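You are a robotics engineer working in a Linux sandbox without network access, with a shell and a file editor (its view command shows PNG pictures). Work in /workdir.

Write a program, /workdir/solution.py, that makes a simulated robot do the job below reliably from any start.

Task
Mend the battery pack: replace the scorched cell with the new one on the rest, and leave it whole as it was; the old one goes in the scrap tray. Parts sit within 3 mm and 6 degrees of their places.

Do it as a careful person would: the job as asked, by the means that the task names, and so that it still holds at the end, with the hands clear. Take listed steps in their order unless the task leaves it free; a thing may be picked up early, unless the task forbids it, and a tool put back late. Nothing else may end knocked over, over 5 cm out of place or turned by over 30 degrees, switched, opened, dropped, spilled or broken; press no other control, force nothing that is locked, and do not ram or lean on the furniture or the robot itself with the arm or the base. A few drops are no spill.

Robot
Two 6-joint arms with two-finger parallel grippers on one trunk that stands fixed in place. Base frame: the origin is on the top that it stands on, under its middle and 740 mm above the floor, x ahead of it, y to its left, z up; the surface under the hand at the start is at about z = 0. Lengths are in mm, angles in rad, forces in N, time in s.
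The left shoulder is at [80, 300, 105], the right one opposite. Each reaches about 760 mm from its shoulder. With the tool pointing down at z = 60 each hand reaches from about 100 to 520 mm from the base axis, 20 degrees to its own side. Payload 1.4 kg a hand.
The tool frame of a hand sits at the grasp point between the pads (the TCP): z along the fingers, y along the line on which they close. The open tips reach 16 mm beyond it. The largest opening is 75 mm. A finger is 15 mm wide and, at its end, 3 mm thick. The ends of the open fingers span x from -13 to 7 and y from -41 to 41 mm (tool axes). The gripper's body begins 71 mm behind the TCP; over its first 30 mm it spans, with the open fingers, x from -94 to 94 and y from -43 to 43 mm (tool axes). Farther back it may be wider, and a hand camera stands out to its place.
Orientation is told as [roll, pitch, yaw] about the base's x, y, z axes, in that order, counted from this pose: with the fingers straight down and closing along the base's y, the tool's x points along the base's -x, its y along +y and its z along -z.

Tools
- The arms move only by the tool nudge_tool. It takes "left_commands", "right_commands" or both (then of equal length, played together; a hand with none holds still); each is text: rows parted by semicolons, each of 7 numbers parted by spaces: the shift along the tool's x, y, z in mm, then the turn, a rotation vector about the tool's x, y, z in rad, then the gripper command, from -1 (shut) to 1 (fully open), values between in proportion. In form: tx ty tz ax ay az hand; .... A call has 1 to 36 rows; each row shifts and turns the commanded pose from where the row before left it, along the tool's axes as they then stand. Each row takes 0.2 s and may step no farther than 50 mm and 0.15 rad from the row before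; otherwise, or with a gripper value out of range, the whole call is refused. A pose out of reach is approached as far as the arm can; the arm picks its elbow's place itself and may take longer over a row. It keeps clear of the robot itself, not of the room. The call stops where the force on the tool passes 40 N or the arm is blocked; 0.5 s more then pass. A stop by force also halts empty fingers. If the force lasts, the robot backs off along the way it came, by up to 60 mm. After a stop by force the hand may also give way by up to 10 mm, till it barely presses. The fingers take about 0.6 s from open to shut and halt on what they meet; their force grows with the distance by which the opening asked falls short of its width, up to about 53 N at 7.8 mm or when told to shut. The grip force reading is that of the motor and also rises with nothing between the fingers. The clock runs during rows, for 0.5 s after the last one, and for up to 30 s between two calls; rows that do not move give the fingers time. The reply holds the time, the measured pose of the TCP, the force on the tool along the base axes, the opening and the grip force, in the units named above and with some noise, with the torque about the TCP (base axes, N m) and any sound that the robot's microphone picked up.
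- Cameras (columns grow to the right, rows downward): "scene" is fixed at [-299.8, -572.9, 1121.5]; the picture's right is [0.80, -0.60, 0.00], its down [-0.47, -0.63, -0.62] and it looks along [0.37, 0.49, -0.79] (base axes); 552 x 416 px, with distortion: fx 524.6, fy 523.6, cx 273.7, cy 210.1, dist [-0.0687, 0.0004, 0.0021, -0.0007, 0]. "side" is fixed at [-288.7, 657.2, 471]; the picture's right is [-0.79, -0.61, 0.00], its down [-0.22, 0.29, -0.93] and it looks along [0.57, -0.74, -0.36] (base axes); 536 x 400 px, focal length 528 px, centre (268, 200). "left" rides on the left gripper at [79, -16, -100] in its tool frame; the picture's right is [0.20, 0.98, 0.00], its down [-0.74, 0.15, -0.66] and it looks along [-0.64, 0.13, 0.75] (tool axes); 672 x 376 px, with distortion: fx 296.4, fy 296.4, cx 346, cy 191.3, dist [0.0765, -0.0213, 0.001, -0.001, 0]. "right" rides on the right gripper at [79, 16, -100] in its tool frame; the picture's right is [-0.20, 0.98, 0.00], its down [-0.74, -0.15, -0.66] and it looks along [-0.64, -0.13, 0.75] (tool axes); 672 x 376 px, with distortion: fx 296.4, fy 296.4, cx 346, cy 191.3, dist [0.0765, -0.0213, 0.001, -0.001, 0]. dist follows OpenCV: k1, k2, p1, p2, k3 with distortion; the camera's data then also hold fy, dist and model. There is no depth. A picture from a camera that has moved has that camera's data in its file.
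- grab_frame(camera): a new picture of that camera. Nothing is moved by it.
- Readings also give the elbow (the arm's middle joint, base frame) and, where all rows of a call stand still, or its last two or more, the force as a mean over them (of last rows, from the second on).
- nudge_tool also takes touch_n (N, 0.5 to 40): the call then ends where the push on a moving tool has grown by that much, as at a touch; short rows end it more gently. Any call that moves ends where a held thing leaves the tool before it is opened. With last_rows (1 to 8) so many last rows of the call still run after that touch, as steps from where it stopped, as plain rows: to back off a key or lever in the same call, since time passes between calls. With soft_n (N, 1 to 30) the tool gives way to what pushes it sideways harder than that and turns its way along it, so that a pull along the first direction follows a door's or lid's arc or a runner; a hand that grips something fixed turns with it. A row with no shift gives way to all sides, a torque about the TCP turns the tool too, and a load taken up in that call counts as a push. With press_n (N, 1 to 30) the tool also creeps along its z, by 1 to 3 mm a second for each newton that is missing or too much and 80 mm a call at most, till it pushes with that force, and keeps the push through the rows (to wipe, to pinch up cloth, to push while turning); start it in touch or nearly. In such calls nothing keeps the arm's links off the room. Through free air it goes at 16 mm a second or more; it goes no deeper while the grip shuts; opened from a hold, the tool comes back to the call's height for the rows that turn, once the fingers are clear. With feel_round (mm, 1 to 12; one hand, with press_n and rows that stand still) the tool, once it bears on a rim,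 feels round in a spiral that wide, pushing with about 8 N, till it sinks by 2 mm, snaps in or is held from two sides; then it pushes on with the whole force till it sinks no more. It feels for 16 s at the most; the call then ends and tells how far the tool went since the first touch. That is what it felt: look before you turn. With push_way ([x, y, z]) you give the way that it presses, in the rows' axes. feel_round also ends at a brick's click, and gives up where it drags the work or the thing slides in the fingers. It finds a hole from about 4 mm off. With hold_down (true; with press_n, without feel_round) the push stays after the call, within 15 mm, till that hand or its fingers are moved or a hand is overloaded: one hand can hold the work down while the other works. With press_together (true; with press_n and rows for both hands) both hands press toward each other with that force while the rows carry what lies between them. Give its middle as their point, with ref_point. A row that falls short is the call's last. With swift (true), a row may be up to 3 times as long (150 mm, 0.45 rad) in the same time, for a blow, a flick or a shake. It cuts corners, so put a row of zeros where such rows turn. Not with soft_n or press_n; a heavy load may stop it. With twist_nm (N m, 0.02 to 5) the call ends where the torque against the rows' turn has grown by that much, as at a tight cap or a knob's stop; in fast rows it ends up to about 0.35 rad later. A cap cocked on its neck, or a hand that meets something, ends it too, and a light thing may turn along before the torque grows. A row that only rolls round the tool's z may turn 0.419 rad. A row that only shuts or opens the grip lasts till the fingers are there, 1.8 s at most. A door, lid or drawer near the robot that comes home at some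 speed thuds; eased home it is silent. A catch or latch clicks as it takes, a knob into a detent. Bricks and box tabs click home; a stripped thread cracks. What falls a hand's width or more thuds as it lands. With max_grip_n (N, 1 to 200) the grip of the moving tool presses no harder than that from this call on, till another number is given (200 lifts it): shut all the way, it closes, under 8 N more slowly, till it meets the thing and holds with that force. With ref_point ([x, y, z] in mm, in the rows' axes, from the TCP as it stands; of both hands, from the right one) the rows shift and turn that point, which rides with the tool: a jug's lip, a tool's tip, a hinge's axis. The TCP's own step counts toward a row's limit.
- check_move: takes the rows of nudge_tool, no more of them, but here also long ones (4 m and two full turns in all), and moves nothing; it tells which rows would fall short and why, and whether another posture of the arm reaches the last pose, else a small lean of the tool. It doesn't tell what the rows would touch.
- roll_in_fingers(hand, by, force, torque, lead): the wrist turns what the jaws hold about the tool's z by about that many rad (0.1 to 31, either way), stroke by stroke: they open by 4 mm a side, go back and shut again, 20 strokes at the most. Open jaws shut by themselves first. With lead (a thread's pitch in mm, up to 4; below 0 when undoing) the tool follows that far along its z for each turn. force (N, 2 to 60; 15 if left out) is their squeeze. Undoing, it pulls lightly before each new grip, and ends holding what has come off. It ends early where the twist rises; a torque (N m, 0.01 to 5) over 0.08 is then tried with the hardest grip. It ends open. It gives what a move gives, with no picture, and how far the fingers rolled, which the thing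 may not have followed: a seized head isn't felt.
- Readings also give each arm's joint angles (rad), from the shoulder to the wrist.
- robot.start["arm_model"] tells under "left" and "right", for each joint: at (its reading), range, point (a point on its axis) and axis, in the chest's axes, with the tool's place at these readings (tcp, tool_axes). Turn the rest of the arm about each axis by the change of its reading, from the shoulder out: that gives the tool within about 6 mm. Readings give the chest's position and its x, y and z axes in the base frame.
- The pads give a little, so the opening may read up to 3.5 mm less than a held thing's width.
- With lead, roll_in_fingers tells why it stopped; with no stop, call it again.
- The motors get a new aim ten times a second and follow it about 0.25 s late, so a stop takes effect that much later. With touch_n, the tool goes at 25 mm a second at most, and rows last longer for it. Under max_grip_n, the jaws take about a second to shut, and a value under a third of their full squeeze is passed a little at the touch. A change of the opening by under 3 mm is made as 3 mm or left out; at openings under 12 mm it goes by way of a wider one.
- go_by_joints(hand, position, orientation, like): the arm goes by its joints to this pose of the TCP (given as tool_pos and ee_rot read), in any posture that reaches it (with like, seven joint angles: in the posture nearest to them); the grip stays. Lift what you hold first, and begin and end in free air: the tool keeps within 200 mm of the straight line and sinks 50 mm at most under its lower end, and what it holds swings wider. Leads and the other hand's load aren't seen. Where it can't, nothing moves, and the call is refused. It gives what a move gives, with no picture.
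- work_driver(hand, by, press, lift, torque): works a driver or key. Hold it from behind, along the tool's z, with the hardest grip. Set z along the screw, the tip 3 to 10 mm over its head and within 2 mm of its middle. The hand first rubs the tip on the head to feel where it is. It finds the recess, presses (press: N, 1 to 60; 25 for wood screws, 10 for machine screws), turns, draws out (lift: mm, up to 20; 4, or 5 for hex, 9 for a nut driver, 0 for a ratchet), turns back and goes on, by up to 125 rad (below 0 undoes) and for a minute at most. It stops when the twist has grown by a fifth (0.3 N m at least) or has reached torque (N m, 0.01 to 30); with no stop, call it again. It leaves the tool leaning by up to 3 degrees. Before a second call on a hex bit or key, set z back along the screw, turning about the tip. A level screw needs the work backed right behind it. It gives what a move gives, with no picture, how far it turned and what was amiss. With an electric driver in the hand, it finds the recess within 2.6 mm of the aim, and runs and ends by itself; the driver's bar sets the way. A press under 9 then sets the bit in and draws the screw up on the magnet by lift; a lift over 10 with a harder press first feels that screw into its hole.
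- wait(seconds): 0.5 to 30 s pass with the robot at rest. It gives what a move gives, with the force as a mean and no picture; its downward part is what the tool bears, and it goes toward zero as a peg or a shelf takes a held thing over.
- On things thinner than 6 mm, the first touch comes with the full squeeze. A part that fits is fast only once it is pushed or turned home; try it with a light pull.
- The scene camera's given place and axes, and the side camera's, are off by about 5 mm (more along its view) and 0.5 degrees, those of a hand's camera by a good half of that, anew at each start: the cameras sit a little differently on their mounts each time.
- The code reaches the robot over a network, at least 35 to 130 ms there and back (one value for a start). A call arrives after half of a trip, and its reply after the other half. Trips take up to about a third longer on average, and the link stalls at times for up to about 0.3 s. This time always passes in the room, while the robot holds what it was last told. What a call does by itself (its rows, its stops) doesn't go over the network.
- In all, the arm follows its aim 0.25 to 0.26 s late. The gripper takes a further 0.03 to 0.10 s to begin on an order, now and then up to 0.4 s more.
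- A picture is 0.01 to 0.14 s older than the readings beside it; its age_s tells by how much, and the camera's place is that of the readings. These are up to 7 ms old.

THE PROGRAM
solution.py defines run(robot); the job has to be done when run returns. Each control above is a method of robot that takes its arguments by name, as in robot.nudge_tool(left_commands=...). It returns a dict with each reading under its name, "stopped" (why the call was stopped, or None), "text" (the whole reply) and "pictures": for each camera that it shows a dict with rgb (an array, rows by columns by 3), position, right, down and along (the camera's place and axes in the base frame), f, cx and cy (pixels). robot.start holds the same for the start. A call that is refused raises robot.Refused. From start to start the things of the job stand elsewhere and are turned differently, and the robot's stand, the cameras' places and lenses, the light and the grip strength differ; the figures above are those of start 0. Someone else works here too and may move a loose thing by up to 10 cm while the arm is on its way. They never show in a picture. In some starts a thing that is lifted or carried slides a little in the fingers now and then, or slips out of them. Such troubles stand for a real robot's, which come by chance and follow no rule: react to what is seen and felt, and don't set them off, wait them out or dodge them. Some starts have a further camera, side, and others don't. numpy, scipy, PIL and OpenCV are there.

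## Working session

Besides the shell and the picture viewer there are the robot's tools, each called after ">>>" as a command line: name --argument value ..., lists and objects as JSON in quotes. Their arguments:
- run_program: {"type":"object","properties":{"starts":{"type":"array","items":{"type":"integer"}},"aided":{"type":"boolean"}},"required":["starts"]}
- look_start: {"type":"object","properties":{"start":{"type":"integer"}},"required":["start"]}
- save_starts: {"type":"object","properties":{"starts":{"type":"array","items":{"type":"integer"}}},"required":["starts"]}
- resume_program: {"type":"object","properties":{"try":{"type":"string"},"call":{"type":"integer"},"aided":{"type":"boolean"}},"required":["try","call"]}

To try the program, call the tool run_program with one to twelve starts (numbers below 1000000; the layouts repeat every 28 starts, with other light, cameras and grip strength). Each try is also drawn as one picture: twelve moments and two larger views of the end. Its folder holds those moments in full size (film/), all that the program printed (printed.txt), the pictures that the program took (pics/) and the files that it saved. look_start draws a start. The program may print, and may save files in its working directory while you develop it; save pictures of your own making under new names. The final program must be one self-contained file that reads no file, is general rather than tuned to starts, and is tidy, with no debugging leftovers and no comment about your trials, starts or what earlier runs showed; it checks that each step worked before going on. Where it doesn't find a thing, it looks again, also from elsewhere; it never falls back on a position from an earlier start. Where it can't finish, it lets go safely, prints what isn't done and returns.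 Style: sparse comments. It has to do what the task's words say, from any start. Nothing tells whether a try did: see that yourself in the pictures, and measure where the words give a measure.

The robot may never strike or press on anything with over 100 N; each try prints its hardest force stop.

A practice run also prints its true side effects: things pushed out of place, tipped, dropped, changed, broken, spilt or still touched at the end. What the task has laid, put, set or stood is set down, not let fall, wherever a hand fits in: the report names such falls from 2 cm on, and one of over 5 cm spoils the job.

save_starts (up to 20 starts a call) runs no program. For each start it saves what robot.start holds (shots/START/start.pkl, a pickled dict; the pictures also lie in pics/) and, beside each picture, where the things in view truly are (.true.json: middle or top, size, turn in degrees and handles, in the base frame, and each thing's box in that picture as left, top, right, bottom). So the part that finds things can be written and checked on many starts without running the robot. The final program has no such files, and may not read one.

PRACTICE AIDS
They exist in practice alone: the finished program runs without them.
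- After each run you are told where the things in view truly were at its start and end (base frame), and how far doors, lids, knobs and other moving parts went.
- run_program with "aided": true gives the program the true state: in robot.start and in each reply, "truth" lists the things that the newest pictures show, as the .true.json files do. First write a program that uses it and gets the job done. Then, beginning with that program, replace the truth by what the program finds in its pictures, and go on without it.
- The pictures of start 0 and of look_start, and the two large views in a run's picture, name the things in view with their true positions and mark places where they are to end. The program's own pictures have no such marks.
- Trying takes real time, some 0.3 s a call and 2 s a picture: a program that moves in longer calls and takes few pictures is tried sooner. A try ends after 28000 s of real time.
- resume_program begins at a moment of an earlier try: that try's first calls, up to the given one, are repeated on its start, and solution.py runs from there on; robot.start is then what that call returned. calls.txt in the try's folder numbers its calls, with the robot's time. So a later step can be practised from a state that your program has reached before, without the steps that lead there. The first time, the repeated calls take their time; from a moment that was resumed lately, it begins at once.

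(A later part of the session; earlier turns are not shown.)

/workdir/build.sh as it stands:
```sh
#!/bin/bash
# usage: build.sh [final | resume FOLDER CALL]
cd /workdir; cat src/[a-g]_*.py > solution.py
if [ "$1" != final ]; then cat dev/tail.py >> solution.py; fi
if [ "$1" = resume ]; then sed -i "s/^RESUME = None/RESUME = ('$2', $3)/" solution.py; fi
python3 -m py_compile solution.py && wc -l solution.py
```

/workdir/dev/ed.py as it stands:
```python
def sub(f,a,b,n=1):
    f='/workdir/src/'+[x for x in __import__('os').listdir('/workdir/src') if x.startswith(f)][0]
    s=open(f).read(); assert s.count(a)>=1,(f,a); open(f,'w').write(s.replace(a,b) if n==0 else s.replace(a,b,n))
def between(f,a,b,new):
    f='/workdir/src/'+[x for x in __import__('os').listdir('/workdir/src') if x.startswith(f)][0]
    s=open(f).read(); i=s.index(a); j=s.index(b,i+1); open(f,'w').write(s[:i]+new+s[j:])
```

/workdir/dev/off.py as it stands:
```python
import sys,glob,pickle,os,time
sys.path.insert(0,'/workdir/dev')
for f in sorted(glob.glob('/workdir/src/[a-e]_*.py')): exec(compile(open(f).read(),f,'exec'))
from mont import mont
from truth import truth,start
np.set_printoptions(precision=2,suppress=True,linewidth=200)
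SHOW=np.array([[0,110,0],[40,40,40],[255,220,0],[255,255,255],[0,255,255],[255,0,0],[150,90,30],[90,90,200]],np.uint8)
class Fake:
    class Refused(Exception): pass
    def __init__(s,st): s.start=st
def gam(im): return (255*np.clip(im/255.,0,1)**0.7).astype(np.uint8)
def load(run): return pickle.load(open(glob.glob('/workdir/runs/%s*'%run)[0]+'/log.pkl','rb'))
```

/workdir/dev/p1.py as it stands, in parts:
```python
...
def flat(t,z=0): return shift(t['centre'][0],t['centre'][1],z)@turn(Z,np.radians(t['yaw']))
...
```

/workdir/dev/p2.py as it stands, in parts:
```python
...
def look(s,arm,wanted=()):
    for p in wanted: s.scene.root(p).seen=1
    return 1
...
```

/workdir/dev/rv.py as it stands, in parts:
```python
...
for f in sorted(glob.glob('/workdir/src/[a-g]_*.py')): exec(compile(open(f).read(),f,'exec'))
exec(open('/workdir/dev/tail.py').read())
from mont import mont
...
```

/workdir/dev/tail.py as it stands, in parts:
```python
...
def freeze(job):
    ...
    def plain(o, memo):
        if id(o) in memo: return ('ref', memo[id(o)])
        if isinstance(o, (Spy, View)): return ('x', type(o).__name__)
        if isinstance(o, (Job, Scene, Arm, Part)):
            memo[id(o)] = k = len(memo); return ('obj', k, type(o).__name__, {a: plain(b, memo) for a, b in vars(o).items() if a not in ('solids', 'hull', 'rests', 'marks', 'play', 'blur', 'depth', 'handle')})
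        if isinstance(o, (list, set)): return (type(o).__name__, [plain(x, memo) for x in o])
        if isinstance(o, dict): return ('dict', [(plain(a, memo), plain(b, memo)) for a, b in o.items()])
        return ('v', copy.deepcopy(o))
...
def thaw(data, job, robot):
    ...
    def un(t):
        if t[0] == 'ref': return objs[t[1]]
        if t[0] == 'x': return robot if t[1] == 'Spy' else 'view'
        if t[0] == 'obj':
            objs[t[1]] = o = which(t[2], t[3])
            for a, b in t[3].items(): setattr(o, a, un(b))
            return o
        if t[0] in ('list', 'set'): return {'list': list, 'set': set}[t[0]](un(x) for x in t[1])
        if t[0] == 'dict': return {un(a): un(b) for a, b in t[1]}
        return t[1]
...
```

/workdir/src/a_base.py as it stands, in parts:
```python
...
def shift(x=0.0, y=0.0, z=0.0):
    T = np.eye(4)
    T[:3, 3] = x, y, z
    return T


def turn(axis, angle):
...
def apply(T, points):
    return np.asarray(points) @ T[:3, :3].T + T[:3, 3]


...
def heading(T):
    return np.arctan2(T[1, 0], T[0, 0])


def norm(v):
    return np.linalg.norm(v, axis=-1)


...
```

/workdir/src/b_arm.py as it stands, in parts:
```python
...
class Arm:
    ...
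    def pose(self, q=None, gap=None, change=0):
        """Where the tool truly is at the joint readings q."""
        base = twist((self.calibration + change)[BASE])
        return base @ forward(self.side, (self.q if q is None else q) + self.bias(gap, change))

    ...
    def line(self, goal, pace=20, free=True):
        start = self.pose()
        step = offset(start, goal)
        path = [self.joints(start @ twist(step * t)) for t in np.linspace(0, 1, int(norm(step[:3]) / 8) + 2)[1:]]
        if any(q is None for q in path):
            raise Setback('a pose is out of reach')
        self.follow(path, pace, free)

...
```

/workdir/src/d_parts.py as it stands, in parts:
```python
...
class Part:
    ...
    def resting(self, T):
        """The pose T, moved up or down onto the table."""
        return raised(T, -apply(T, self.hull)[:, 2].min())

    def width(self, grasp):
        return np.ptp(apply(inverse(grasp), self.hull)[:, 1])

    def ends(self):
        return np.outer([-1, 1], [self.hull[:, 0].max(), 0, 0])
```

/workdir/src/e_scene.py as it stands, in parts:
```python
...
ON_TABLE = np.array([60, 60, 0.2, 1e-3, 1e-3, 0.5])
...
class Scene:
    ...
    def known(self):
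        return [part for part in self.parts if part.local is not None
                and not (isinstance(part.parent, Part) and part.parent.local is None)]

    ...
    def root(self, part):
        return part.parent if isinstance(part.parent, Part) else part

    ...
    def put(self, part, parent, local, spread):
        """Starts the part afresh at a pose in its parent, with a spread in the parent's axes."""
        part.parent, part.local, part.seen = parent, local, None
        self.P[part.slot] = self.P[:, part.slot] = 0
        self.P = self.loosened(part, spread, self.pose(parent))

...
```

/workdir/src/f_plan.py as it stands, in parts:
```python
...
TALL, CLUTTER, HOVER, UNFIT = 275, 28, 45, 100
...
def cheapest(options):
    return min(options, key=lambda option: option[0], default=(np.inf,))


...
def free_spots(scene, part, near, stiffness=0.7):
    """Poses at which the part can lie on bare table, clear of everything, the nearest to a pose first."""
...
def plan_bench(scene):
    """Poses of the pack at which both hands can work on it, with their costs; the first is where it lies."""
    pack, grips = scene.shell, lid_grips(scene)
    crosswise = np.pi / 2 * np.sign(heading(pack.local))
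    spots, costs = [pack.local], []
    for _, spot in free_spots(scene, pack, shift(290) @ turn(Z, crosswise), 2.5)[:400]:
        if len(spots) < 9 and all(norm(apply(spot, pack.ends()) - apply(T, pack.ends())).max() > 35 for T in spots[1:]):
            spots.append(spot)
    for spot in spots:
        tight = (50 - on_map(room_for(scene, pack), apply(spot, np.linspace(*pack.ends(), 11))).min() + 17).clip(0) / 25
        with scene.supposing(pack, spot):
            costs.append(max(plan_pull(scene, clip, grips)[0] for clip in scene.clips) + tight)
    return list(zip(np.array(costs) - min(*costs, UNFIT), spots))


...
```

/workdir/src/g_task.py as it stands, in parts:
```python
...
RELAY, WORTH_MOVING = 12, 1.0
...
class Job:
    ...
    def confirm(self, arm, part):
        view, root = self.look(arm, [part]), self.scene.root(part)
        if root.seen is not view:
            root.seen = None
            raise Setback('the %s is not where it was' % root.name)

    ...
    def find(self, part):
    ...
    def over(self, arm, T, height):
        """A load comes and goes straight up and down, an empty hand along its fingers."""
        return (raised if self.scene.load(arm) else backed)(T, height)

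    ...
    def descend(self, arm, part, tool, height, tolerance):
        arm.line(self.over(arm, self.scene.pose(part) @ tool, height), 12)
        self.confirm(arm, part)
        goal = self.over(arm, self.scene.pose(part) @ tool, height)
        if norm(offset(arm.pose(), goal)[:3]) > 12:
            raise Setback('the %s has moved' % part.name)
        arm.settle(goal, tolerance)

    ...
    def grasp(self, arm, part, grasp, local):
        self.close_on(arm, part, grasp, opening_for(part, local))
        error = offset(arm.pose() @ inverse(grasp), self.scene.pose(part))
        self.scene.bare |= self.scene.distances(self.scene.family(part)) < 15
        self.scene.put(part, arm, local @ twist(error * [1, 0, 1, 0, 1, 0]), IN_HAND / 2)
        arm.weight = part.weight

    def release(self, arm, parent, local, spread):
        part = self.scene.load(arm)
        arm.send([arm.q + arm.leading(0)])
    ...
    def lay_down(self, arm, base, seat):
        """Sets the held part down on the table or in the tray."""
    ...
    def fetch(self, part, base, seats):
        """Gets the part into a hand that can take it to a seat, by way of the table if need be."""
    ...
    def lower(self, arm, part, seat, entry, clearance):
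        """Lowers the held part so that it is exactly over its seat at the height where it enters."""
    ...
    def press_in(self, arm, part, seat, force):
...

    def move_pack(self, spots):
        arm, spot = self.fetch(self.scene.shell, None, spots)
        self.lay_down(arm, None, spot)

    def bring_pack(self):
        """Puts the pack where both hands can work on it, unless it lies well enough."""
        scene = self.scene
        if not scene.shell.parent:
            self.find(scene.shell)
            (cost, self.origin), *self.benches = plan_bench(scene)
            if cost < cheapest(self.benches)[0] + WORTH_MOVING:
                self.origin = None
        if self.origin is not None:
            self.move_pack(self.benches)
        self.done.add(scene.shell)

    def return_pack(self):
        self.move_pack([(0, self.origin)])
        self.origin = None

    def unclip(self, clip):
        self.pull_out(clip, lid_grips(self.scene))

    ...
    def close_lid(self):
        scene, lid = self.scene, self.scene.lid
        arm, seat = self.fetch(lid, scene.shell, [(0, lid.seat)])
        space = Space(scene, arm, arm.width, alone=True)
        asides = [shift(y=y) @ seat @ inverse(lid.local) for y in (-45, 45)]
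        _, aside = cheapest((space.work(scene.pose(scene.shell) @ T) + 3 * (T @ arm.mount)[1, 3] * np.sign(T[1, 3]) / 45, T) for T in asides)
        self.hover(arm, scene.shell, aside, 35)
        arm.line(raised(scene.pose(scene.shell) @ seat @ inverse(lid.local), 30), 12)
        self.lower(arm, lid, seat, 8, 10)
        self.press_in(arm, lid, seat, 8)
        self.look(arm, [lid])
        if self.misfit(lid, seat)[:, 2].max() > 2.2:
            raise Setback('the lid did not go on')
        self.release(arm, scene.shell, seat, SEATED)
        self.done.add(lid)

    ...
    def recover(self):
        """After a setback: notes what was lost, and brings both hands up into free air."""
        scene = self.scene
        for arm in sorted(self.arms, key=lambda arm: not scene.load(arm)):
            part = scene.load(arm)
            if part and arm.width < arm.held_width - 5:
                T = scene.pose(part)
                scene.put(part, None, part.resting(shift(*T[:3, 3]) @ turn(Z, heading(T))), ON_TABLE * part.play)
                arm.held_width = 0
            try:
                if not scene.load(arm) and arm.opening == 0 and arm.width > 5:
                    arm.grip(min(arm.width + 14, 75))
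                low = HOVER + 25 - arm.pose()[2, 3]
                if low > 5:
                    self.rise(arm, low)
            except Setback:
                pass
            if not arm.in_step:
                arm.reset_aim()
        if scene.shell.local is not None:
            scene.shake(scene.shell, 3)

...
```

```bash
cd /workdir; cut -c1-150 runs/029_start1/notes.txt | grep -v "descend\|hover"
```

```text
  0   0.0 survey . .
  0   0.0   look l pack MISS [0. 0. 0.] [0. 0. 0.]  0.5s 
  0   0.0   look r pack MISS [0. 0. 0.] [0. 0. 0.]  0.4s 
  6  17.3   look l pack OK [-208.3  -76.1  313.7] [-135.2  -74.4  -33.1] lid+clip+clip 0.78 0.6s 
  8  21.8   look l pack OK [9.8 2.4 1.1] [-0.1 -1.  -0. ] lid+clip+clip 0.74 0.2s 
 10  28.7   look l pack MISS [-0.2 -0.4 -0. ] [-0.  0. -0.]  0.6s 
 12  32.8   look l pack MISS [ 0.1  0.1 -0.1] [ 0. -0.  0.]  0.3s 
 15  46.1   look r pack OK [  9.9 -23.9  -8.4] [-2.  -0.8 -0.3] lid+clip+clip 0.85 0.1s 
 17  50.1   look r pack OK [-1.3 -3.1 -4.5] [-1.6  0.8  0.1] lid+clip 0.88 0.1s 
 19  57.0   look r pack OK [-2.7  0.2  0.2] [0.1 0.3 0.3] lid 1.00 0.1s 
 21  60.6   look r pack OK [ 1.6  0.  -0.1] [-0.4 -0.2 -0. ] lid+clip 0.63 0.1s 
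 22  66.3 STEP bring the pack within reach of both hands
 22  66.3 find pack
 22  66.3 find pack
 22  66.3 pick pack . .
 22  66.3 find pack
 22  66.3 close_on left pack T(-2,0,30|180,t0) 56
 24  80.3   look l pack OK [-7.2  2.1 -0.9] [-0.3  0.5 -0.1] lid+clip 0.81; scra 0.98 0.2s 
 26  82.9   look l pack OK [-0.2  0.7 -1. ] [ 0.1 -0.1 -0.1] lid+clip 0.89; scra 0.95 0.2s 
 27  84.2   settle True [-0.3  0.5  1. ] [-0.2  0.2 -0.1]
 28  86.0   settle True [ 0.5 -0.9  2. ] [-0.1  0.  -0.1]
 29  87.6   grip l 0 33.3
 30  89.6 lay_down left . T(310,10,0|-90,t0)
 32  93.0   look l pack OK [ 0.7  0.2 -0.4] [-0.8 -0.4  0.1] lid+clip 0.82 0.1s 
 33  95.3   settle True [1.3 0.2 0.4] [ 0.1 -0.4 -0.3]
 34  97.1 release left . T(310,10,0|-90,t0) .
 36  99.7   grip l 47 47.3
 38 101.7   look l pack OK [-1.4 -0.9  2. ] [-0.   0.   0.1] lid+clip 0.86 0.2s 
 38 101.7 STEP take off a clip
 38 101.7 pull_out clip .
 38 101.7 find pack
 39 106.7 hold_down right T(-4,-0,28|-0,t24) 56
 39 106.7 close_on right pack T(-4,-0,28|-0,t24) 56
 41 110.8   look r pack OK [-3.5  5.1  3.5] [-0.4 -0.8  0. ] lid+clip 0.91; new  0.81 0.3s 
 43 113.4   look r pack OK [-0.7  0.1  0.4] [0.1 0.1 0.1] lid+clip 0.84; new  0.76 0.2s 
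 46 116.8   settle True [-0.1  1.   1.2] [-0.8 -0.4  0.1]
 47 118.8   settle True [0.9 0.2 1.2] [-0.3 -0.2  0.1]
 48 120.4   grip r 0 33.3
 49 122.2   push r -31 [309.8  10.4  20.6] F [-0. -2. 30.] other z 429.1 [-1. -1.  2.]
 49 122.2 close_on left clip T(-3,-0,9|-0,t32) 62.9
 51 130.1   look l pack OK [-8.6  4.5  4.5] [ 1.5  0.8 -0.2] lid+clip 0.69; new  0.60 0.3s 
 53 132.5   look l pack OK [ 1.8  0.4 -0.5] [-0.3 -0.3 -0. ] lid+clip 0.84 0.2s 
 54 133.8   settle True [-0.9 -0.4  0.7] [-0.2  0.  -0.1]
 55 135.8   settle True [ 0.5  0.1 -0.1] [ 0.1  0.4 -0.3]
 56 137.4   grip l 0 40.1
 57 138.6   push l 7 [311.5 119.9  25.1] F [-0.  0. -5.] other z 20.4 [ 0. -2. 32.]
 58 139.8   push l 11 [312.  119.9  25.7] F [ -0.   2. -11.] other z 20.5 [-0. -2. 31.]
 59 141.0   push l 15 [312.4 119.6  26.4] F [ -1.   1. -14.] other z 20.5 [ 0. -2. 31.]
 60 142.2   ! nudge_tool None pop 
 60 142.2   push l 19 [332.5  94.8  81.8] F [-1.  0. -2.] other z 20.3 [-1. -1. 31.]
 62 145.0   push r 0 [312.6  17.7  28.5] F [-1. -1.  2.] other z 85.1 [-1. -1. -3.]
 63 146.6   grip r 56 56.4
 65 148.8   look r pack OK [-1.   3.1 -0.2] [ 0.1  0.2 -0.3] lid 0.90; new  0.75; clip 0.88 0.2s 
 65 148.8 STEP put the clip aside
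 65 148.8 park clip
 66 153.2 lay_down left . T(370,250,13|-90,t0)
 68 156.3   look l clip OK [ 0.7  0.1 -1.2] [-0.1  0.1 -0. ] clip 0.98 0.2s 
 69 158.6   settle True [-0.7  0.  -0.7] [-0.1 -0.1  0.1]
 70 160.4 release left . T(371,250,13|-90,t0) .
 72 163.0   grip l 54 54.1
 74 165.2   look l clip OK [-0.8 -0.3  2. ] [ 0.  -0.1  1.3] clip 0.64 0.2s 
 74 165.2 STEP take off a clip
 74 165.2 pull_out clip .
 74 165.2 find pack
 74 165.2 hold_down left T(4,0,28|180,t24) 56
 74 165.2 close_on left pack T(4,0,28|180,t24) 56
 77 176.8   look l pack OK [-0.1  0.1 -0.5] [-0.1 -0.   0.4] lid+clip 0.88; scra 0.97 0.2s 
 79 179.3   look l pack OK [ 1.8 -0.  -1. ] [-0.1 -0.3 -0. ] lid+clip 0.91; scra 0.98 0.2s 
 80 180.7   settle True [-0.8 -0.1  0.8] [-0.2 -0.1  0.3]
 81 182.7   settle True [ 1.  -0.1  1.3] [-0.1 -0.3  0.1]
 82 184.7   grip l 0 33.3
 83 186.4   push l -31 [308.7  13.1  18.3] F [-1.  0. 28.] other z 456.1 [-0.  1.  1.]
 83 186.4 close_on right clip T(7,-0,6|-0,t40) 62.9
 85 191.9   look r pack OK [ 0.7 -1.5  0.9] [-0.3  0.3  0. ] lid+clip 0.57; new  0.90 0.4s 
 87 194.8   look r pack OK [-0.6  0.5  0.3] [-0.1  0.1  0.1] lid+clip 0.73; new  0.92 0.2s 
 91 199.1   settle True [ 0.4  0.2 -0.8] [ 0.3  0.1 -0. ]
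 92 201.1   settle True [-0.9  0.3  0.3] [ 0.  -0.1  0.1]
 93 202.7   grip r 0 40.1
 94 203.9   push r 7 [312.7 -98.4  21.6] F [ 0. -2. -6.] other z 18.3 [-2.  1. 31.]
 95 205.1   push r 11 [312.8 -97.9  22. ] F [  1.  -1. -13.] other z 18.3 [-0.  1. 30.]
 96 206.3   push r 15 [313.1 -97.6  22.4] F [ -1.  -0. -16.] other z 18.3 [-1.  0. 32.]
 97 207.5   ! nudge_tool None pop 
 97 207.5   push r 19 [336.2 -69.8  69.5] F [ 1.  0. -2.] other z 18.3 [-0. -0. 28.]
 99 210.9   push l 0 [313.3   8.6  28.2] F [ 0. -0.  7.] other z 70.7 [-0. -1. -3.]
100 212.5   grip l 56 56.1
102 214.7   look l pack OK [-0.4  2.3  0.1] [ 0.  -0.1  0. ] lid 0.78; scra 1.00; clip 0.89 0.3s 
102 214.7 STEP put the clip aside
102 214.7 park clip
103 219.4 lay_down right . T(210,-130,13|-90,t0)
105 222.4   look r clip OK [ 0.2  0.  -1.1] [-0.3 -4.1 -0.2] clip 0.62; lid 0.82; new  0.79 0.2s 
106 224.7   settle True [-1.9  0.8 -1.1] [-0.6  0.4 -0. ]
107 226.5 release right . T(208,-130,13|-90,t0) .
109 228.9   grip r 54 54.1
111 231.3   look r clip OK [-2.1  0.5  1.2] [-0.  -0.1 -0.5] lid 0.81; scra 0.81; clip 0.71; clip 0.99 0.3s 
111 231.3 STEP take off the lid
111 231.3 pick lid
111 231.3 find lid
112 237.4 close_on left lid T(-2,0,14|180,t0) 56
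114 242.2   look l pack OK [-2.3 -0.4  0.9] [ 0.1  0.4 -0.2] lid 0.85; scra 1.00; clip 0.95 0.1s 
116 244.7   look l pack OK [ 0.4 -0.2 -0.1] [-0.  -0.1  0. ] lid 0.88; clip 0.72 0.1s 
117 246.1   settle True [ 1.1 -0.2  0.5] [ 0.   0.1 -0.5]
118 247.9   settle True [0.7 0.3 1. ] [-0.1  0.  -0.4]
119 249.5   grip l 0 33.3
120 251.6 STEP put the lid aside
120 251.6 park lid
120 251.6 lay_down left . T(150,10,10|-112,t0)
122 254.6   look l lid OK [ 0.2  0.3 -4.1] [-0.6 -0.4 -0.2] lid 0.91; scra 0.85; clip 0.62 0.3s 
123 256.8   settle True [ 0.9 -1.   1.3] [-0.1 -0.2 -0. ]
124 258.6 release left . T(150,10,10|-112,t0) .
126 261.2   grip l 47 47.3
128 263.2   look l lid OK [-1.1 -0.1  0.8] [-0.2  0.   0.1] scra 1.00; lid 0.79 0.4s 
128 263.2 STEP find the scorched cell
128 263.2 inspect
130 266.2   look l pack OK [-0.8 -0.1 -1.3] [-0.2  0.2  0. ] pack 0.77; scra 1.00; lid 0.97; clip 0.91 0.2s 
133 275.6   look r pack MISS [ 0.3  0.5 -1.3] [-0.1 -0.2 -0.2] lid 0.98; clip 1.00 0.2s 
133 275.6 STEP take out the scorched cell
133 275.6 pull_out scorched cell . scrap tray .
133 275.6 find pack
134 281.4 hold_down left T(-32,-2,35|-73,t29) 0
136 285.8   look l pack OK [-0.2 -0.4 -1. ] [-0.2 -0.1  0.1] pack+conn+cell+cell+scor 0.94; lid 0.71; clip 1.00 0.2s 
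138 288.6   look l pack OK [0.8 0.6 0.1] [ 0.1 -0.1  0. ] pack+conn+cell+cell+cell+scor 0.80 0.2s 
138 288.6   settle True [0.3 0.1 1.9] [ 0.1  0.  -0. ]
140 292.5   push l -31 [311.1  49.1  25.9] F [ 1. -2. 27.] other z 453.1 [0. 0. 3.]
140 292.5 close_on right scorched cell T(7,-0,10|-0,t24) 30.8
142 298.1   look r pack OK [-0.9 -1.5  0.4] [-0.   0.   0.2] pack+conn+cell+cell+scor 0.70; new  0.97; lid 0.63 0.2s 
144 300.7   look r pack OK [0.1 0.2 0.9] [ 0.2 -0.   0. ] pack+conn+cell+scor 0.56; new  0.86 0.2s 
146 303.0   settle True [-0.5 -0.   0.6] [-0.   0.2 -0.1]
150 308.0   settle False [-1.4 -0.2  2.1] [-0.2 -0.  -0.1]
151 309.6   grip r 0 16.7
152 310.8   push r 7 [314.  -25.9  25.1] F [-3. -2. -8.] other z 25.5 [ 1. -0. 30.]
153 312.0   push r 11 [314.1 -25.8  25.6] F [ -3.  -2. -10.] other z 25.5 [-0. -0. 30.]
154 313.2   push r 15 [314.2 -25.3  25.9] F [ -1.  -1. -12.] other z 25.5 [ 1. -1. 30.]
155 314.4   push r 19 [314.4 -24.7  27.3] F [ -2.  -1. -12.] other z 25.5 [ 1. -0. 30.]
156 315.8   push r 22 [339.9   4.9  83.2] F [ 1. -1. -2.] other z 25.4 [ 1. -2. 29.]
158 319.2   push l 0 [314.2  45.   35.2] F [1. 3. 7.] other z 84.8 [-1. -1. -2.]
159 320.6   grip l 0 0.0
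161 322.8   look l pack OK [-0.6  0.4 -0.2] [0.1 0.  0.2] pack+conn+cell+cell 0.81 0.2s 
161 322.8 STEP lay the scorched cell in the tray
162 327.1 lay_down right scrap tray T(0,0,13|0,t0)
164 330.9   look r scrap tray OK [-0.9  1.2 -0.2] [ 0.1 -0.1 -0.6] scor 0.80; scra 0.86; lid 0.62; clip 0.75; clip 0.97 0.2s 
166 334.2   settle True [ 0.  -0.3 -1.6] [-0.   0.1  0.2]
167 336.0 release right . T(288,-289,13|-124,t0) .
169 338.4   grip r 31 30.6
171 340.6   look r scorched cell OK [ 6.  -1.1  6.9] [-0.  -2.7  0.2] scra 0.70; scor 0.93; lid 0.91; clip 0.73; clip 0.99 0.2s 
171 340.6 STEP put in the new cell
171 340.6 find pack
171 340.6 pick new cell pack .
171 340.6 find new cell
172 345.2 close_on left new cell T(-0,0,12|180,t8) 39.8
174 350.2   look l new cell OK [ 2.8  2.5 -0.6] [ 0.3 -0.4 -0.3] conn+cell+cell 0.80; new  0.79; lid 1.00 0.2s 
176 352.6   look l new cell OK [ 0.4 -0.2 -0.3] [-0.2 -0.2 -0.1] cell+cell 0.69; new  0.79; lid 1.00 0.2s 
177 353.9   settle True [ 0.5  0.1 -0.7] [-0.3 -0.6 -0.3]
178 355.7   settle True [ 0.7  1.2 -0.7] [-0.5  0.  -0.4]
179 357.7   grip l 0 16.7
182 365.6   look l pack OK [ 0.3 -1.4  1.4] [-0.1 -0.1 -0.1] new  0.65; pack+conn+cell 0.75; clip 0.98 0.3s 
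184 367.6   look l pack OK [1.6 0.4 0.4] [ 0.2 -0.3  0. ] new  0.89; pack+conn+cell+cell 0.66; clip 0.86 0.2s 
188 371.9   settle True [-0.2  0.3 -1.4] [0.  0.5 0.3]
188 371.9 lower left new cell T(34,0,12|0,t0) 12 7
191 375.3   settle True [-0.1 -0.1 -0.6] [0.  0.1 0.2]
192 377.1 press_in left new cell T(34,0,12|0,t0) 28
194 380.5   push l -11 [314.4 -18.9  26.8] F [ 0. -1.  9.] other z 452.0 [-0. -2.  2.]
195 381.7   push l -20 [313.7 -19.3  20.6] F [-0. -1. 13.] other z 452.0 [ 0. -1.  2.]
196 382.9   push l -28 [313.6 -19.   18.6] F [ 0. -2. 24.] other z 451.8 [-0. -1.  3.]
197 384.3   push l -3 [314.  -19.1  21.4] F [-1.  1.  5.] other z 451.8 [-0. -0.  2.]
198 384.3   look l pack OK [ 0.1 -0.2 -1.1] [-0.  0.  0.] new  0.87; pack+conn+cell+cell 0.62; clip 0.73 0.2s 
198 384.3   misfit [ 2.5  0.8 -3.4  2.5  0.1 -3.7]
198 384.3 release left pack T(34,0,12|0,t0) .
200 388.2   grip l 31 30.9
201 390.2 STEP put on the lid
201 390.2 find pack
201 390.2 pick lid pack .
201 390.2 find lid
202 394.5 close_on right lid T(4,-0,14|-0,t8) 56
204 398.8   look r lid OK [ 2.  -0.2 -0.1] [-0.4 -0.3  0.2] pack+conn+cell+cell+new  0.74; lid 0.78; clip 0.94 0.2s 
206 401.1   look r lid OK [-0.4  1.5 -0.1] [ 0.1  0.1 -0.2] pack+conn+cell+new  0.71; lid 0.99 0.2s 
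208 403.5   settle True [-0.1 -0.   0.1] [ 0.4  0.2 -0.1]
210 406.3   settle True [ 0.4 -0.1  0.2] [ 0.4  0.3 -0.2]
211 407.9   grip r 0 33.3
214 413.0   look r pack OK [-2.1 -1.5  0.5] [-0.1  0.2  0.1] lid 0.88; pack+conn+cell+cell+new  0.70 0.2s 
215 415.4 lower right lid T(0,0,16|0,t0) 8 10
223 424.0   settle True [ 0.1  0.3 -0.5] [-0.2 -0.1  0. ]
224 425.8 press_in right lid T(0,0,16|0,t0) 8
226 428.6   push r -3 [313.9   9.3  34. ] F [2. 1. 4.] other z 428.1 [-0. -0.  3.]
227 429.8   push r -6 [313.7   9.3  33.7] F [2. 1. 7.] other z 428.1 [-0. -0.  2.]
228 431.0   push r -8 [313.8   9.3  33.6] F [-0. -0.  8.] other z 428.0 [ 0. -0.  2.]
229 432.4   push r -3 [313.9   9.5  33.9] F [1. 1. 4.] other z 428.0 [ 0. -1.  2.]
230 432.4   look r lid OK [-0.2  0.1 -0.2] [0.2 0.1 0. ] lid 0.88; conn 0.81; clip 0.76 0.2s 
230 432.4   misfit [ 0.4  0.2  3.2  0.4 -0.4  2.5]
230 432.4 SETBACK the lid did not go on
230 432.4 recover
231 434.5 STEP put on the lid
233 436.2   look r pack OK [-0.2 -1.1  0.3] [-0.   0.1 -0.2] lid 0.84; pack+conn+cell+cell+new  0.76; clip 0.88 0.2s 
234 438.5 lower right lid T(0,0,16|0,t0) 8 10
235 440.1   settle True [ 0.1 -0.1 -0.1] [-0.2  0.  -0. ]
236 441.9 press_in right lid T(0,0,16|0,t0) 8
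238 444.7   push r -3 [312.2   9.5  31.5] F [ 0. -0.  1.] other z 428.0 [-1. -0.  2.]
239 445.9   push r -6 [312.    9.2  31.2] F [-1.  0.  4.] other z 428.0 [-0.  0.  1.]
240 447.1   push r -8 [312.    9.1  31. ] F [2. 0. 9.] other z 428.0 [-0.  0.  1.]
241 448.5   push r -3 [312.    9.3  31.2] F [1. 1. 5.] other z 428.0 [-1. -0.  2.]
242 448.5   look r lid OK [-0.1  0.1 -0.1] [0.3 0.2 0.1] lid 0.85; conn 0.80 0.2s 
242 448.5   misfit [-0.1 -0.1  0.3 -0.1 -0.1 -0.9]
242 448.5 release right pack T(0,0,16|0,t0) .
244 451.5   grip r 47 47.3
245 453.5 STEP put on a clip
245 453.5 find pack
245 453.5 pick clip pack .
245 453.5 find clip
246 459.5 close_on left clip T(-4,0,8|180,t16) 62.9
248 464.3   look l clip OK [-1.  -1.7 -0.7] [-0.3 -0.  -0. ] scra 0.93; clip 0.88 0.2s 
250 466.9   look l clip OK [ 0.2  0.5 -0.8] [-0.  -0.1 -0.1] scra 0.97; clip 0.55 0.2s 
251 468.2   settle True [ 0.8  0.2 -0.3] [ 0.2 -0.   0. ]
252 470.0   settle True [1.3 0.5 0.7] [-0.1 -0.1 -0.1]
253 471.6   grip l 0 40.1
256 476.6   look l pack OK [0.8 1.  0.7] [ 0.2 -0.2 -0.2] clip 0.67; conn+lid 0.83; scra 1.00; clip 0.92 0.2s 
256 476.6 lower left clip T(-104,0,15|0,t0) 22 7
260 481.6   settle True [ 0.1 -0.1 -0.4] [ 0.2  0.5 -0. ]
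263 484.8   look l pack OK [ 0.5 -0.3  0.5] [-0.  -0.2  0.1] clip 0.57; conn+lid 0.77 0.3s 
265 487.3   settle True [ 0.3 -0.1  0.4] [-0.2  0.4 -0.1]
265 487.3 press_in left clip T(-104,0,15|0,t0) 28
267 490.2   push l -11 [311.7 124.5  23.4] F [ 1.  0. 10.] other z 453.8 [1. 1. 2.]
268 491.4   ! nudge_tool None snap 
268 491.4   push l -20 [310.7 125.8  21.5] F [ 2.  0. 18.] other z 453.8 [-0.  0.  2.]
269 492.8   push l -3 [312.  124.5  22.8] F [0. 1. 6.] other z 453.6 [0. 0. 3.]
269 492.8 release left pack T(-104,0,15|0,t0) .
271 495.5   grip l 54 54.1
272 497.5 STEP put on a clip
272 497.5 find pack
272 497.5 pick clip pack .
272 497.5 find clip
273 502.8 close_on right clip T(2,-0,9|-0,t0) 62.9
275 508.9   look r clip OK [ 2.3 -1.5  0.3] [-0.2 -0.3 -0.2] lid+clip 0.83; clip 0.96 0.2s 
277 511.4   look r clip OK [ 0.2  0.5 -0.7] [ 0.1 -0.   0.1] lid 0.82; clip 0.98 0.2s 
278 512.7   settle True [-0.3  0.2  0.3] [-0.2 -0.2  0.2]
279 514.5   settle True [ 0.4  0.3 -0.4] [-0.  -0.2  0.2]
280 516.1   grip r 0 39.8
283 520.3   look r pack OK [-0.8  0.8  0.6] [0.2 0.2 0.3] clip 0.93; conn+lid+clip 0.73 0.2s 
283 520.3 lower right clip T(104,0,15|0,t0) 22 7
285 523.3   settle True [-0.3 -0.1  0.3] [-0.2 -0.1 -0.1]
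288 526.5   look r pack MISS [-0.1  0.   0.1] [-0.  0. -0.] clip 0.95 0.6s 
288 526.5 SETBACK the pack is not where it was
288 526.5 recover
289 529.2 STEP put on a clip
291 530.6   look r pack OK [ 1.  -0.4  0.7] [ 0.  -0.   0.3] clip 0.96; conn+lid+clip 0.75 0.4s 
291 530.6 lower right clip T(104,0,15|0,t0) 22 7
293 533.8   settle True [-0.1  0.3  0.1] [-0.2  0.1  0.2]
296 537.2   look r pack OK [0.  0.2 0.2] [ 0.   0.1 -0.2] clip 0.93; conn+lid 0.80 0.2s 
296 537.2   settle True [0.4 0.1 1.5] [ 0.1  0.1 -0.1]
296 537.2 press_in right clip T(104,0,15|0,t0) 28
298 540.5   push r -11 [313.8 -92.4  23.1] F [ 0. -0. 11.] other z 425.7 [-0.  0.  2.]
299 541.7   push r -20 [313.5 -92.4  22.8] F [ 0. -0. 18.] other z 425.6 [0. 0. 1.]
300 542.9   ! nudge_tool None snap 
300 542.9   push r -28 [313.1 -92.6  20.7] F [-2. -2. 26.] other z 425.6 [0. 0. 2.]
301 544.3   push r -3 [313.7 -92.3  22.2] F [-2. -2.  5.] other z 425.6 [-0. -0.  2.]
301 544.3 release right pack T(104,0,15|0,t0) .
303 546.9   grip r 54 54.1
304 548.9 STEP put the pack back
304 548.9 find pack
304 548.9 pick pack . .
304 548.9 find pack
305 553.3 close_on left pack T(-2,0,30|180,t0) 56
307 557.9   look l pack OK [-1.9  1.3  1.1] [ 0.1  0.3 -0. ] conn+lid+clip 0.83; scra 1.00; scor 0.56 0.2s 
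309 560.4   look l pack OK [ 0.1  0.1 -0.3] [-0.  -0.1  0.1] conn+lid+clip 0.91 0.2s 
310 561.8   settle True [0.3 0.  1. ] [-0.3  0.  -0. ]
312 564.6   settle True [-0.1 -0.6 -0.1] [ 0.2  0.3 -0. ]
313 566.2   grip l 0 33.3
314 568.2 lay_down left . T(218,-25,0|-34,t0)
316 571.6   look l pack OK [ 0.4  0.3 -0.8] [-1.  -0.4 -0.1] conn+lid+clip 0.82; scra 0.96; scor 0.69 0.3s 
317 573.9   settle True [ 1.  -1.   0.7] [-0.1 -0.5 -0.6]
318 575.7 release left . T(218,-26,0|-34,t0) .
320 578.3   grip l 47 47.3
322 580.3   look l pack OK [-0.8  1.5  0.8] [0.1 0.1 0.1] conn+lid+clip 0.92; scra 0.96 0.2s 
322 580.3 STEP None
```

View /workdir/runs/029_start1/film.png

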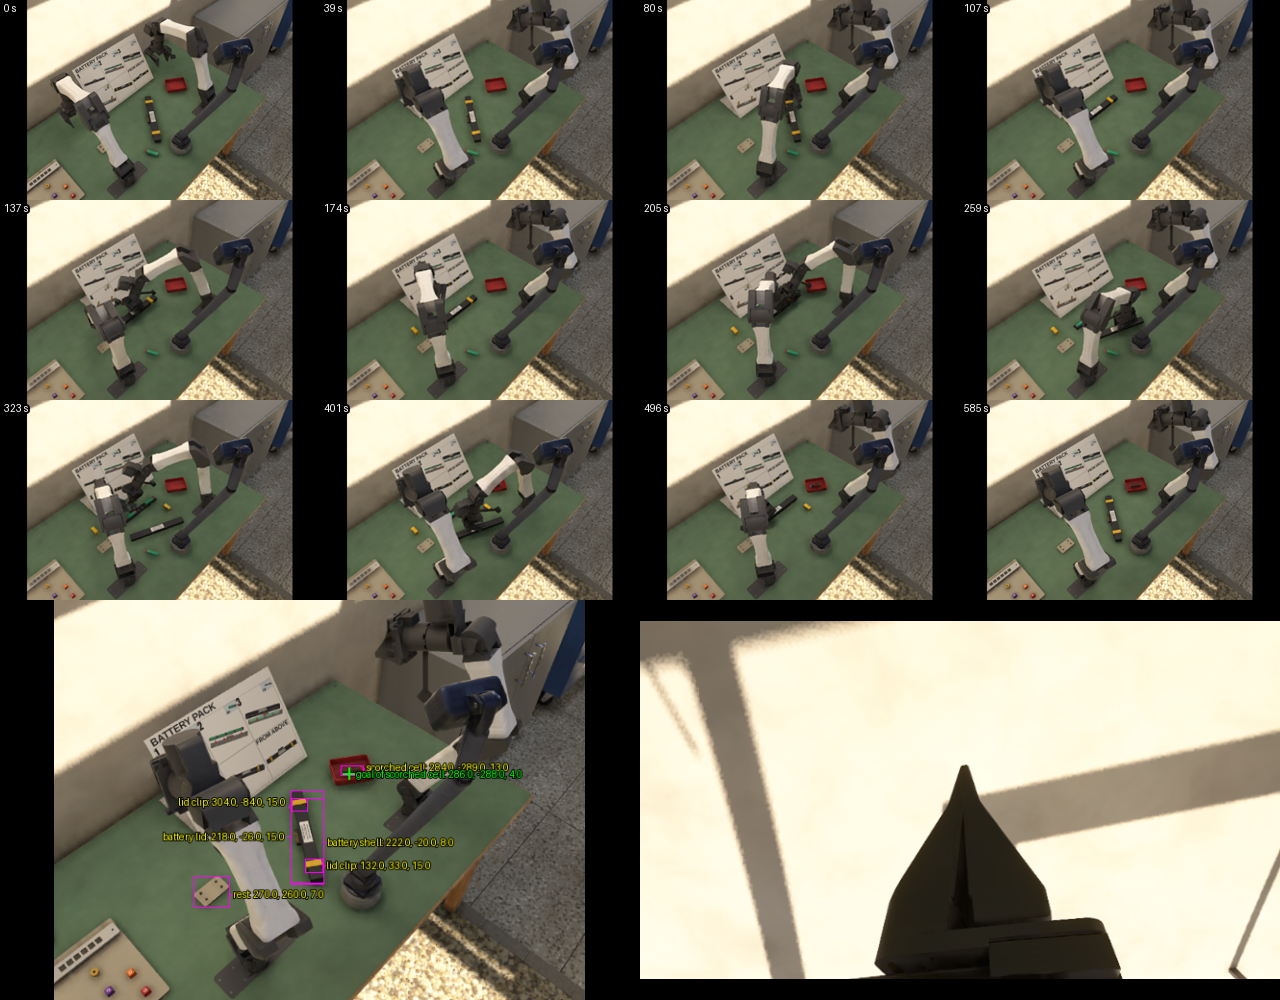

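```bash
cd /workdir; python3 - <<'E'
exec(open('/workdir/dev/ed.py').read())
between('g',"    def move_pack","    def unclip",'''    def move_pack(self, spots):
        arm, spot = self.fetch(self.scene.shell, None, spots)
        self.lay_down(arm, None, spot)

    def bring_pack(self):
        """Puts the pack where both hands can work on it, unless it lies well enough."""
        if not self.origin:
            self.find(self.scene.shell)
            here, *self.benches = plan_bench(self.scene)
            if here[0] < cheapest(self.benches)[0] + WORTH_MOVING:
                return self.done.add(self.scene.shell)
        self.move_pack(self.benches)
        self.done.add(self.scene.shell)

    def return_pack(self):
        arm, q, local = self.origin
        self.move_pack([(0, self.scene.shell.flat(arm.pose(q) @ local))])
        self.origin = None

''')
sub('g',"        arm.weight = part.weight\n","        arm.weight = part.weight\n        if part is self.scene.shell:\n            self.origin = self.origin or (arm, arm.q, part.local)\n")
sub('d',"    def width(","    def flat(self, T):\n        return self.resting(shift(*T[:3, 3]) @ turn(Z, heading(T)))\n\n    def width(")
sub('g',"""                T = scene.pose(part)
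                scene.put(part, None, part.resting(shift(*T[:3, 3]) @ turn(Z, heading(T))), ON_TABLE * part.play)
""","""                scene.put(part, None, part.flat(scene.pose(part)), ON_TABLE * part.play)
""")
sub('g',"""        arm.line(self.over(arm, self.scene.pose(part) @ tool, height), 12)
        self.confirm(arm, part)
""","""        for first in (True, False):
            arm.line(self.over(arm, self.scene.pose(part) @ tool, height), 12)
            if self.look(arm, [part]) is self.scene.root(part).seen or not first:
                break
            arm.line(self.over(arm, self.scene.pose(part) @ tool, HOVER), 12)
            self.confirm(arm, part)
""")
sub('g',"""        self.lower(arm, lid, seat, 8, 10)
        self.press_in(arm, lid, seat, 8)
""","""        aim = shift(y=-0.8 * scene.plug.local[1, 1]) @ seat if scene.plug in scene.known() else seat
        self.lower(arm, lid, aim, 8, 10)
        self.press_in(arm, lid, aim, 8)
""")
sub('f',"""    crosswise = np.pi / 2 * np.sign(heading(pack.local))
""","")
sub('f',"free_spots(scene, pack, shift(290) @ turn(Z, crosswise), 2.5)","free_spots(scene, pack, shift(290) @ turn(Z, np.pi / 2), 2.5)")
sub('f',"""        if len(spots) < 9 and all(norm(apply(spot, pack.ends()) - apply(T, pack.ends())).max() > 35 for T in spots[1:]):
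""","""        if len(spots) < 9 and spot[1, 0] >= 0 and all(norm(apply(spot - T, pack.ends())).max() > 35 for T in spots[1:]):
""")
sub('f',"    return list(zip(np.array(costs) - min(*costs, UNFIT), spots))","""    return [(cost - min(*costs, UNFIT), spot @ turn(Z, flip)) for cost, spot in zip(costs, spots) for flip in (0, np.pi)]""")
sub('g',"here, *self.benches = plan_bench","here, _, *self.benches = plan_bench")
s=open('/workdir/dev/tail.py').read()
s=s.replace("        if isinstance(o, (list, set)): return","        if isinstance(o, (list, set, tuple)): return").replace("if t[0] in ('list', 'set'): return {'list': list, 'set': set}","if t[0] in ('list', 'set', 'tuple'): return {'list': list, 'set': set, 'tuple': tuple}")
open('/workdir/dev/tail.py','w').write(s)
E
./build.sh; timeout 500 python3 dev/p2.py "(5,7,3)" | cut -c1-400
```

```text
1735 solution.py
Trying again to bring the pack within reach of both hands: no grasp takes the pack to its place.
Trying again to bring the pack within reach of both hands: no grasp takes the pack to its place.
Trying again to bring the pack within reach of both hands: no grasp takes the pack to its place.
Trying again to bring the pack within reach of both hands: no grasp takes the pack to its place.
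Trying again to bring the pack within reach of both hands: no grasp takes the pack to its place.
Trying again to bring the pack within reach of both hands: no grasp takes the pack to its place.
Trying again to bring the pack within reach of both hands: no grasp takes the pack to its place.
Trying again to bring the pack within reach of both hands: no grasp takes the pack to its place.
Not done: bring the pack within reach of both hands.
5 97s cpu, 492s moving pac:l(+8) >310,170|-178 pac:l(+8) >310,170|-178 pac:l(+8) >310,170|-178 pac:l(+8) >310,170|-178 pac:l(+16) >210,-170|137 [path 1.0s 0.7] pac:r(-16) >210,-170|137 pac:r(-16) >250,-230|137 pac:r(+8) >270,-250|115 pac:r(+16) >270,-270|115 pac:r(-16) >270,-250|115 pac:r(+0) >210,-190|137 pac:r(-0) >210,-190|137 pac:r(+0) >270,-230|137 pac:r(+8) >230,-190|137 pac:r(+16) >230,-190
The pack is mended.
7 9s cpu, 226s moving pac:l(+8) >290,130|90 pac:l(+40) cli:r(-24) >230,-150|90 pac:r(-16) cli:l(+40) >290,370|90 lid:l(+8) >390,250|90 sco:r(+16) >152,39|-73 new:l(-25,+16) lid:l(+8) cli:l(+24) cli:l(-0) pac:l(+8) >374,204|-173
The pack is mended.
3 14s cpu, 280s moving pac:r(-0) >290,-150|90 pac:l(+16) cli:r(-40) >290,-390|68 pac:r(-40) cli:l(+24) >190,-70|90 lid:r(-8) >370,-190|90 sco:l(+16) >210,-190|90 sco:r(-8) >494,-271|-35 new:l(-0) >190,30|-46 new:r(-8) lid:r(-8) cli:r(+0) cli:l(+0) pac:r(-0) >250,-128|-3
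```

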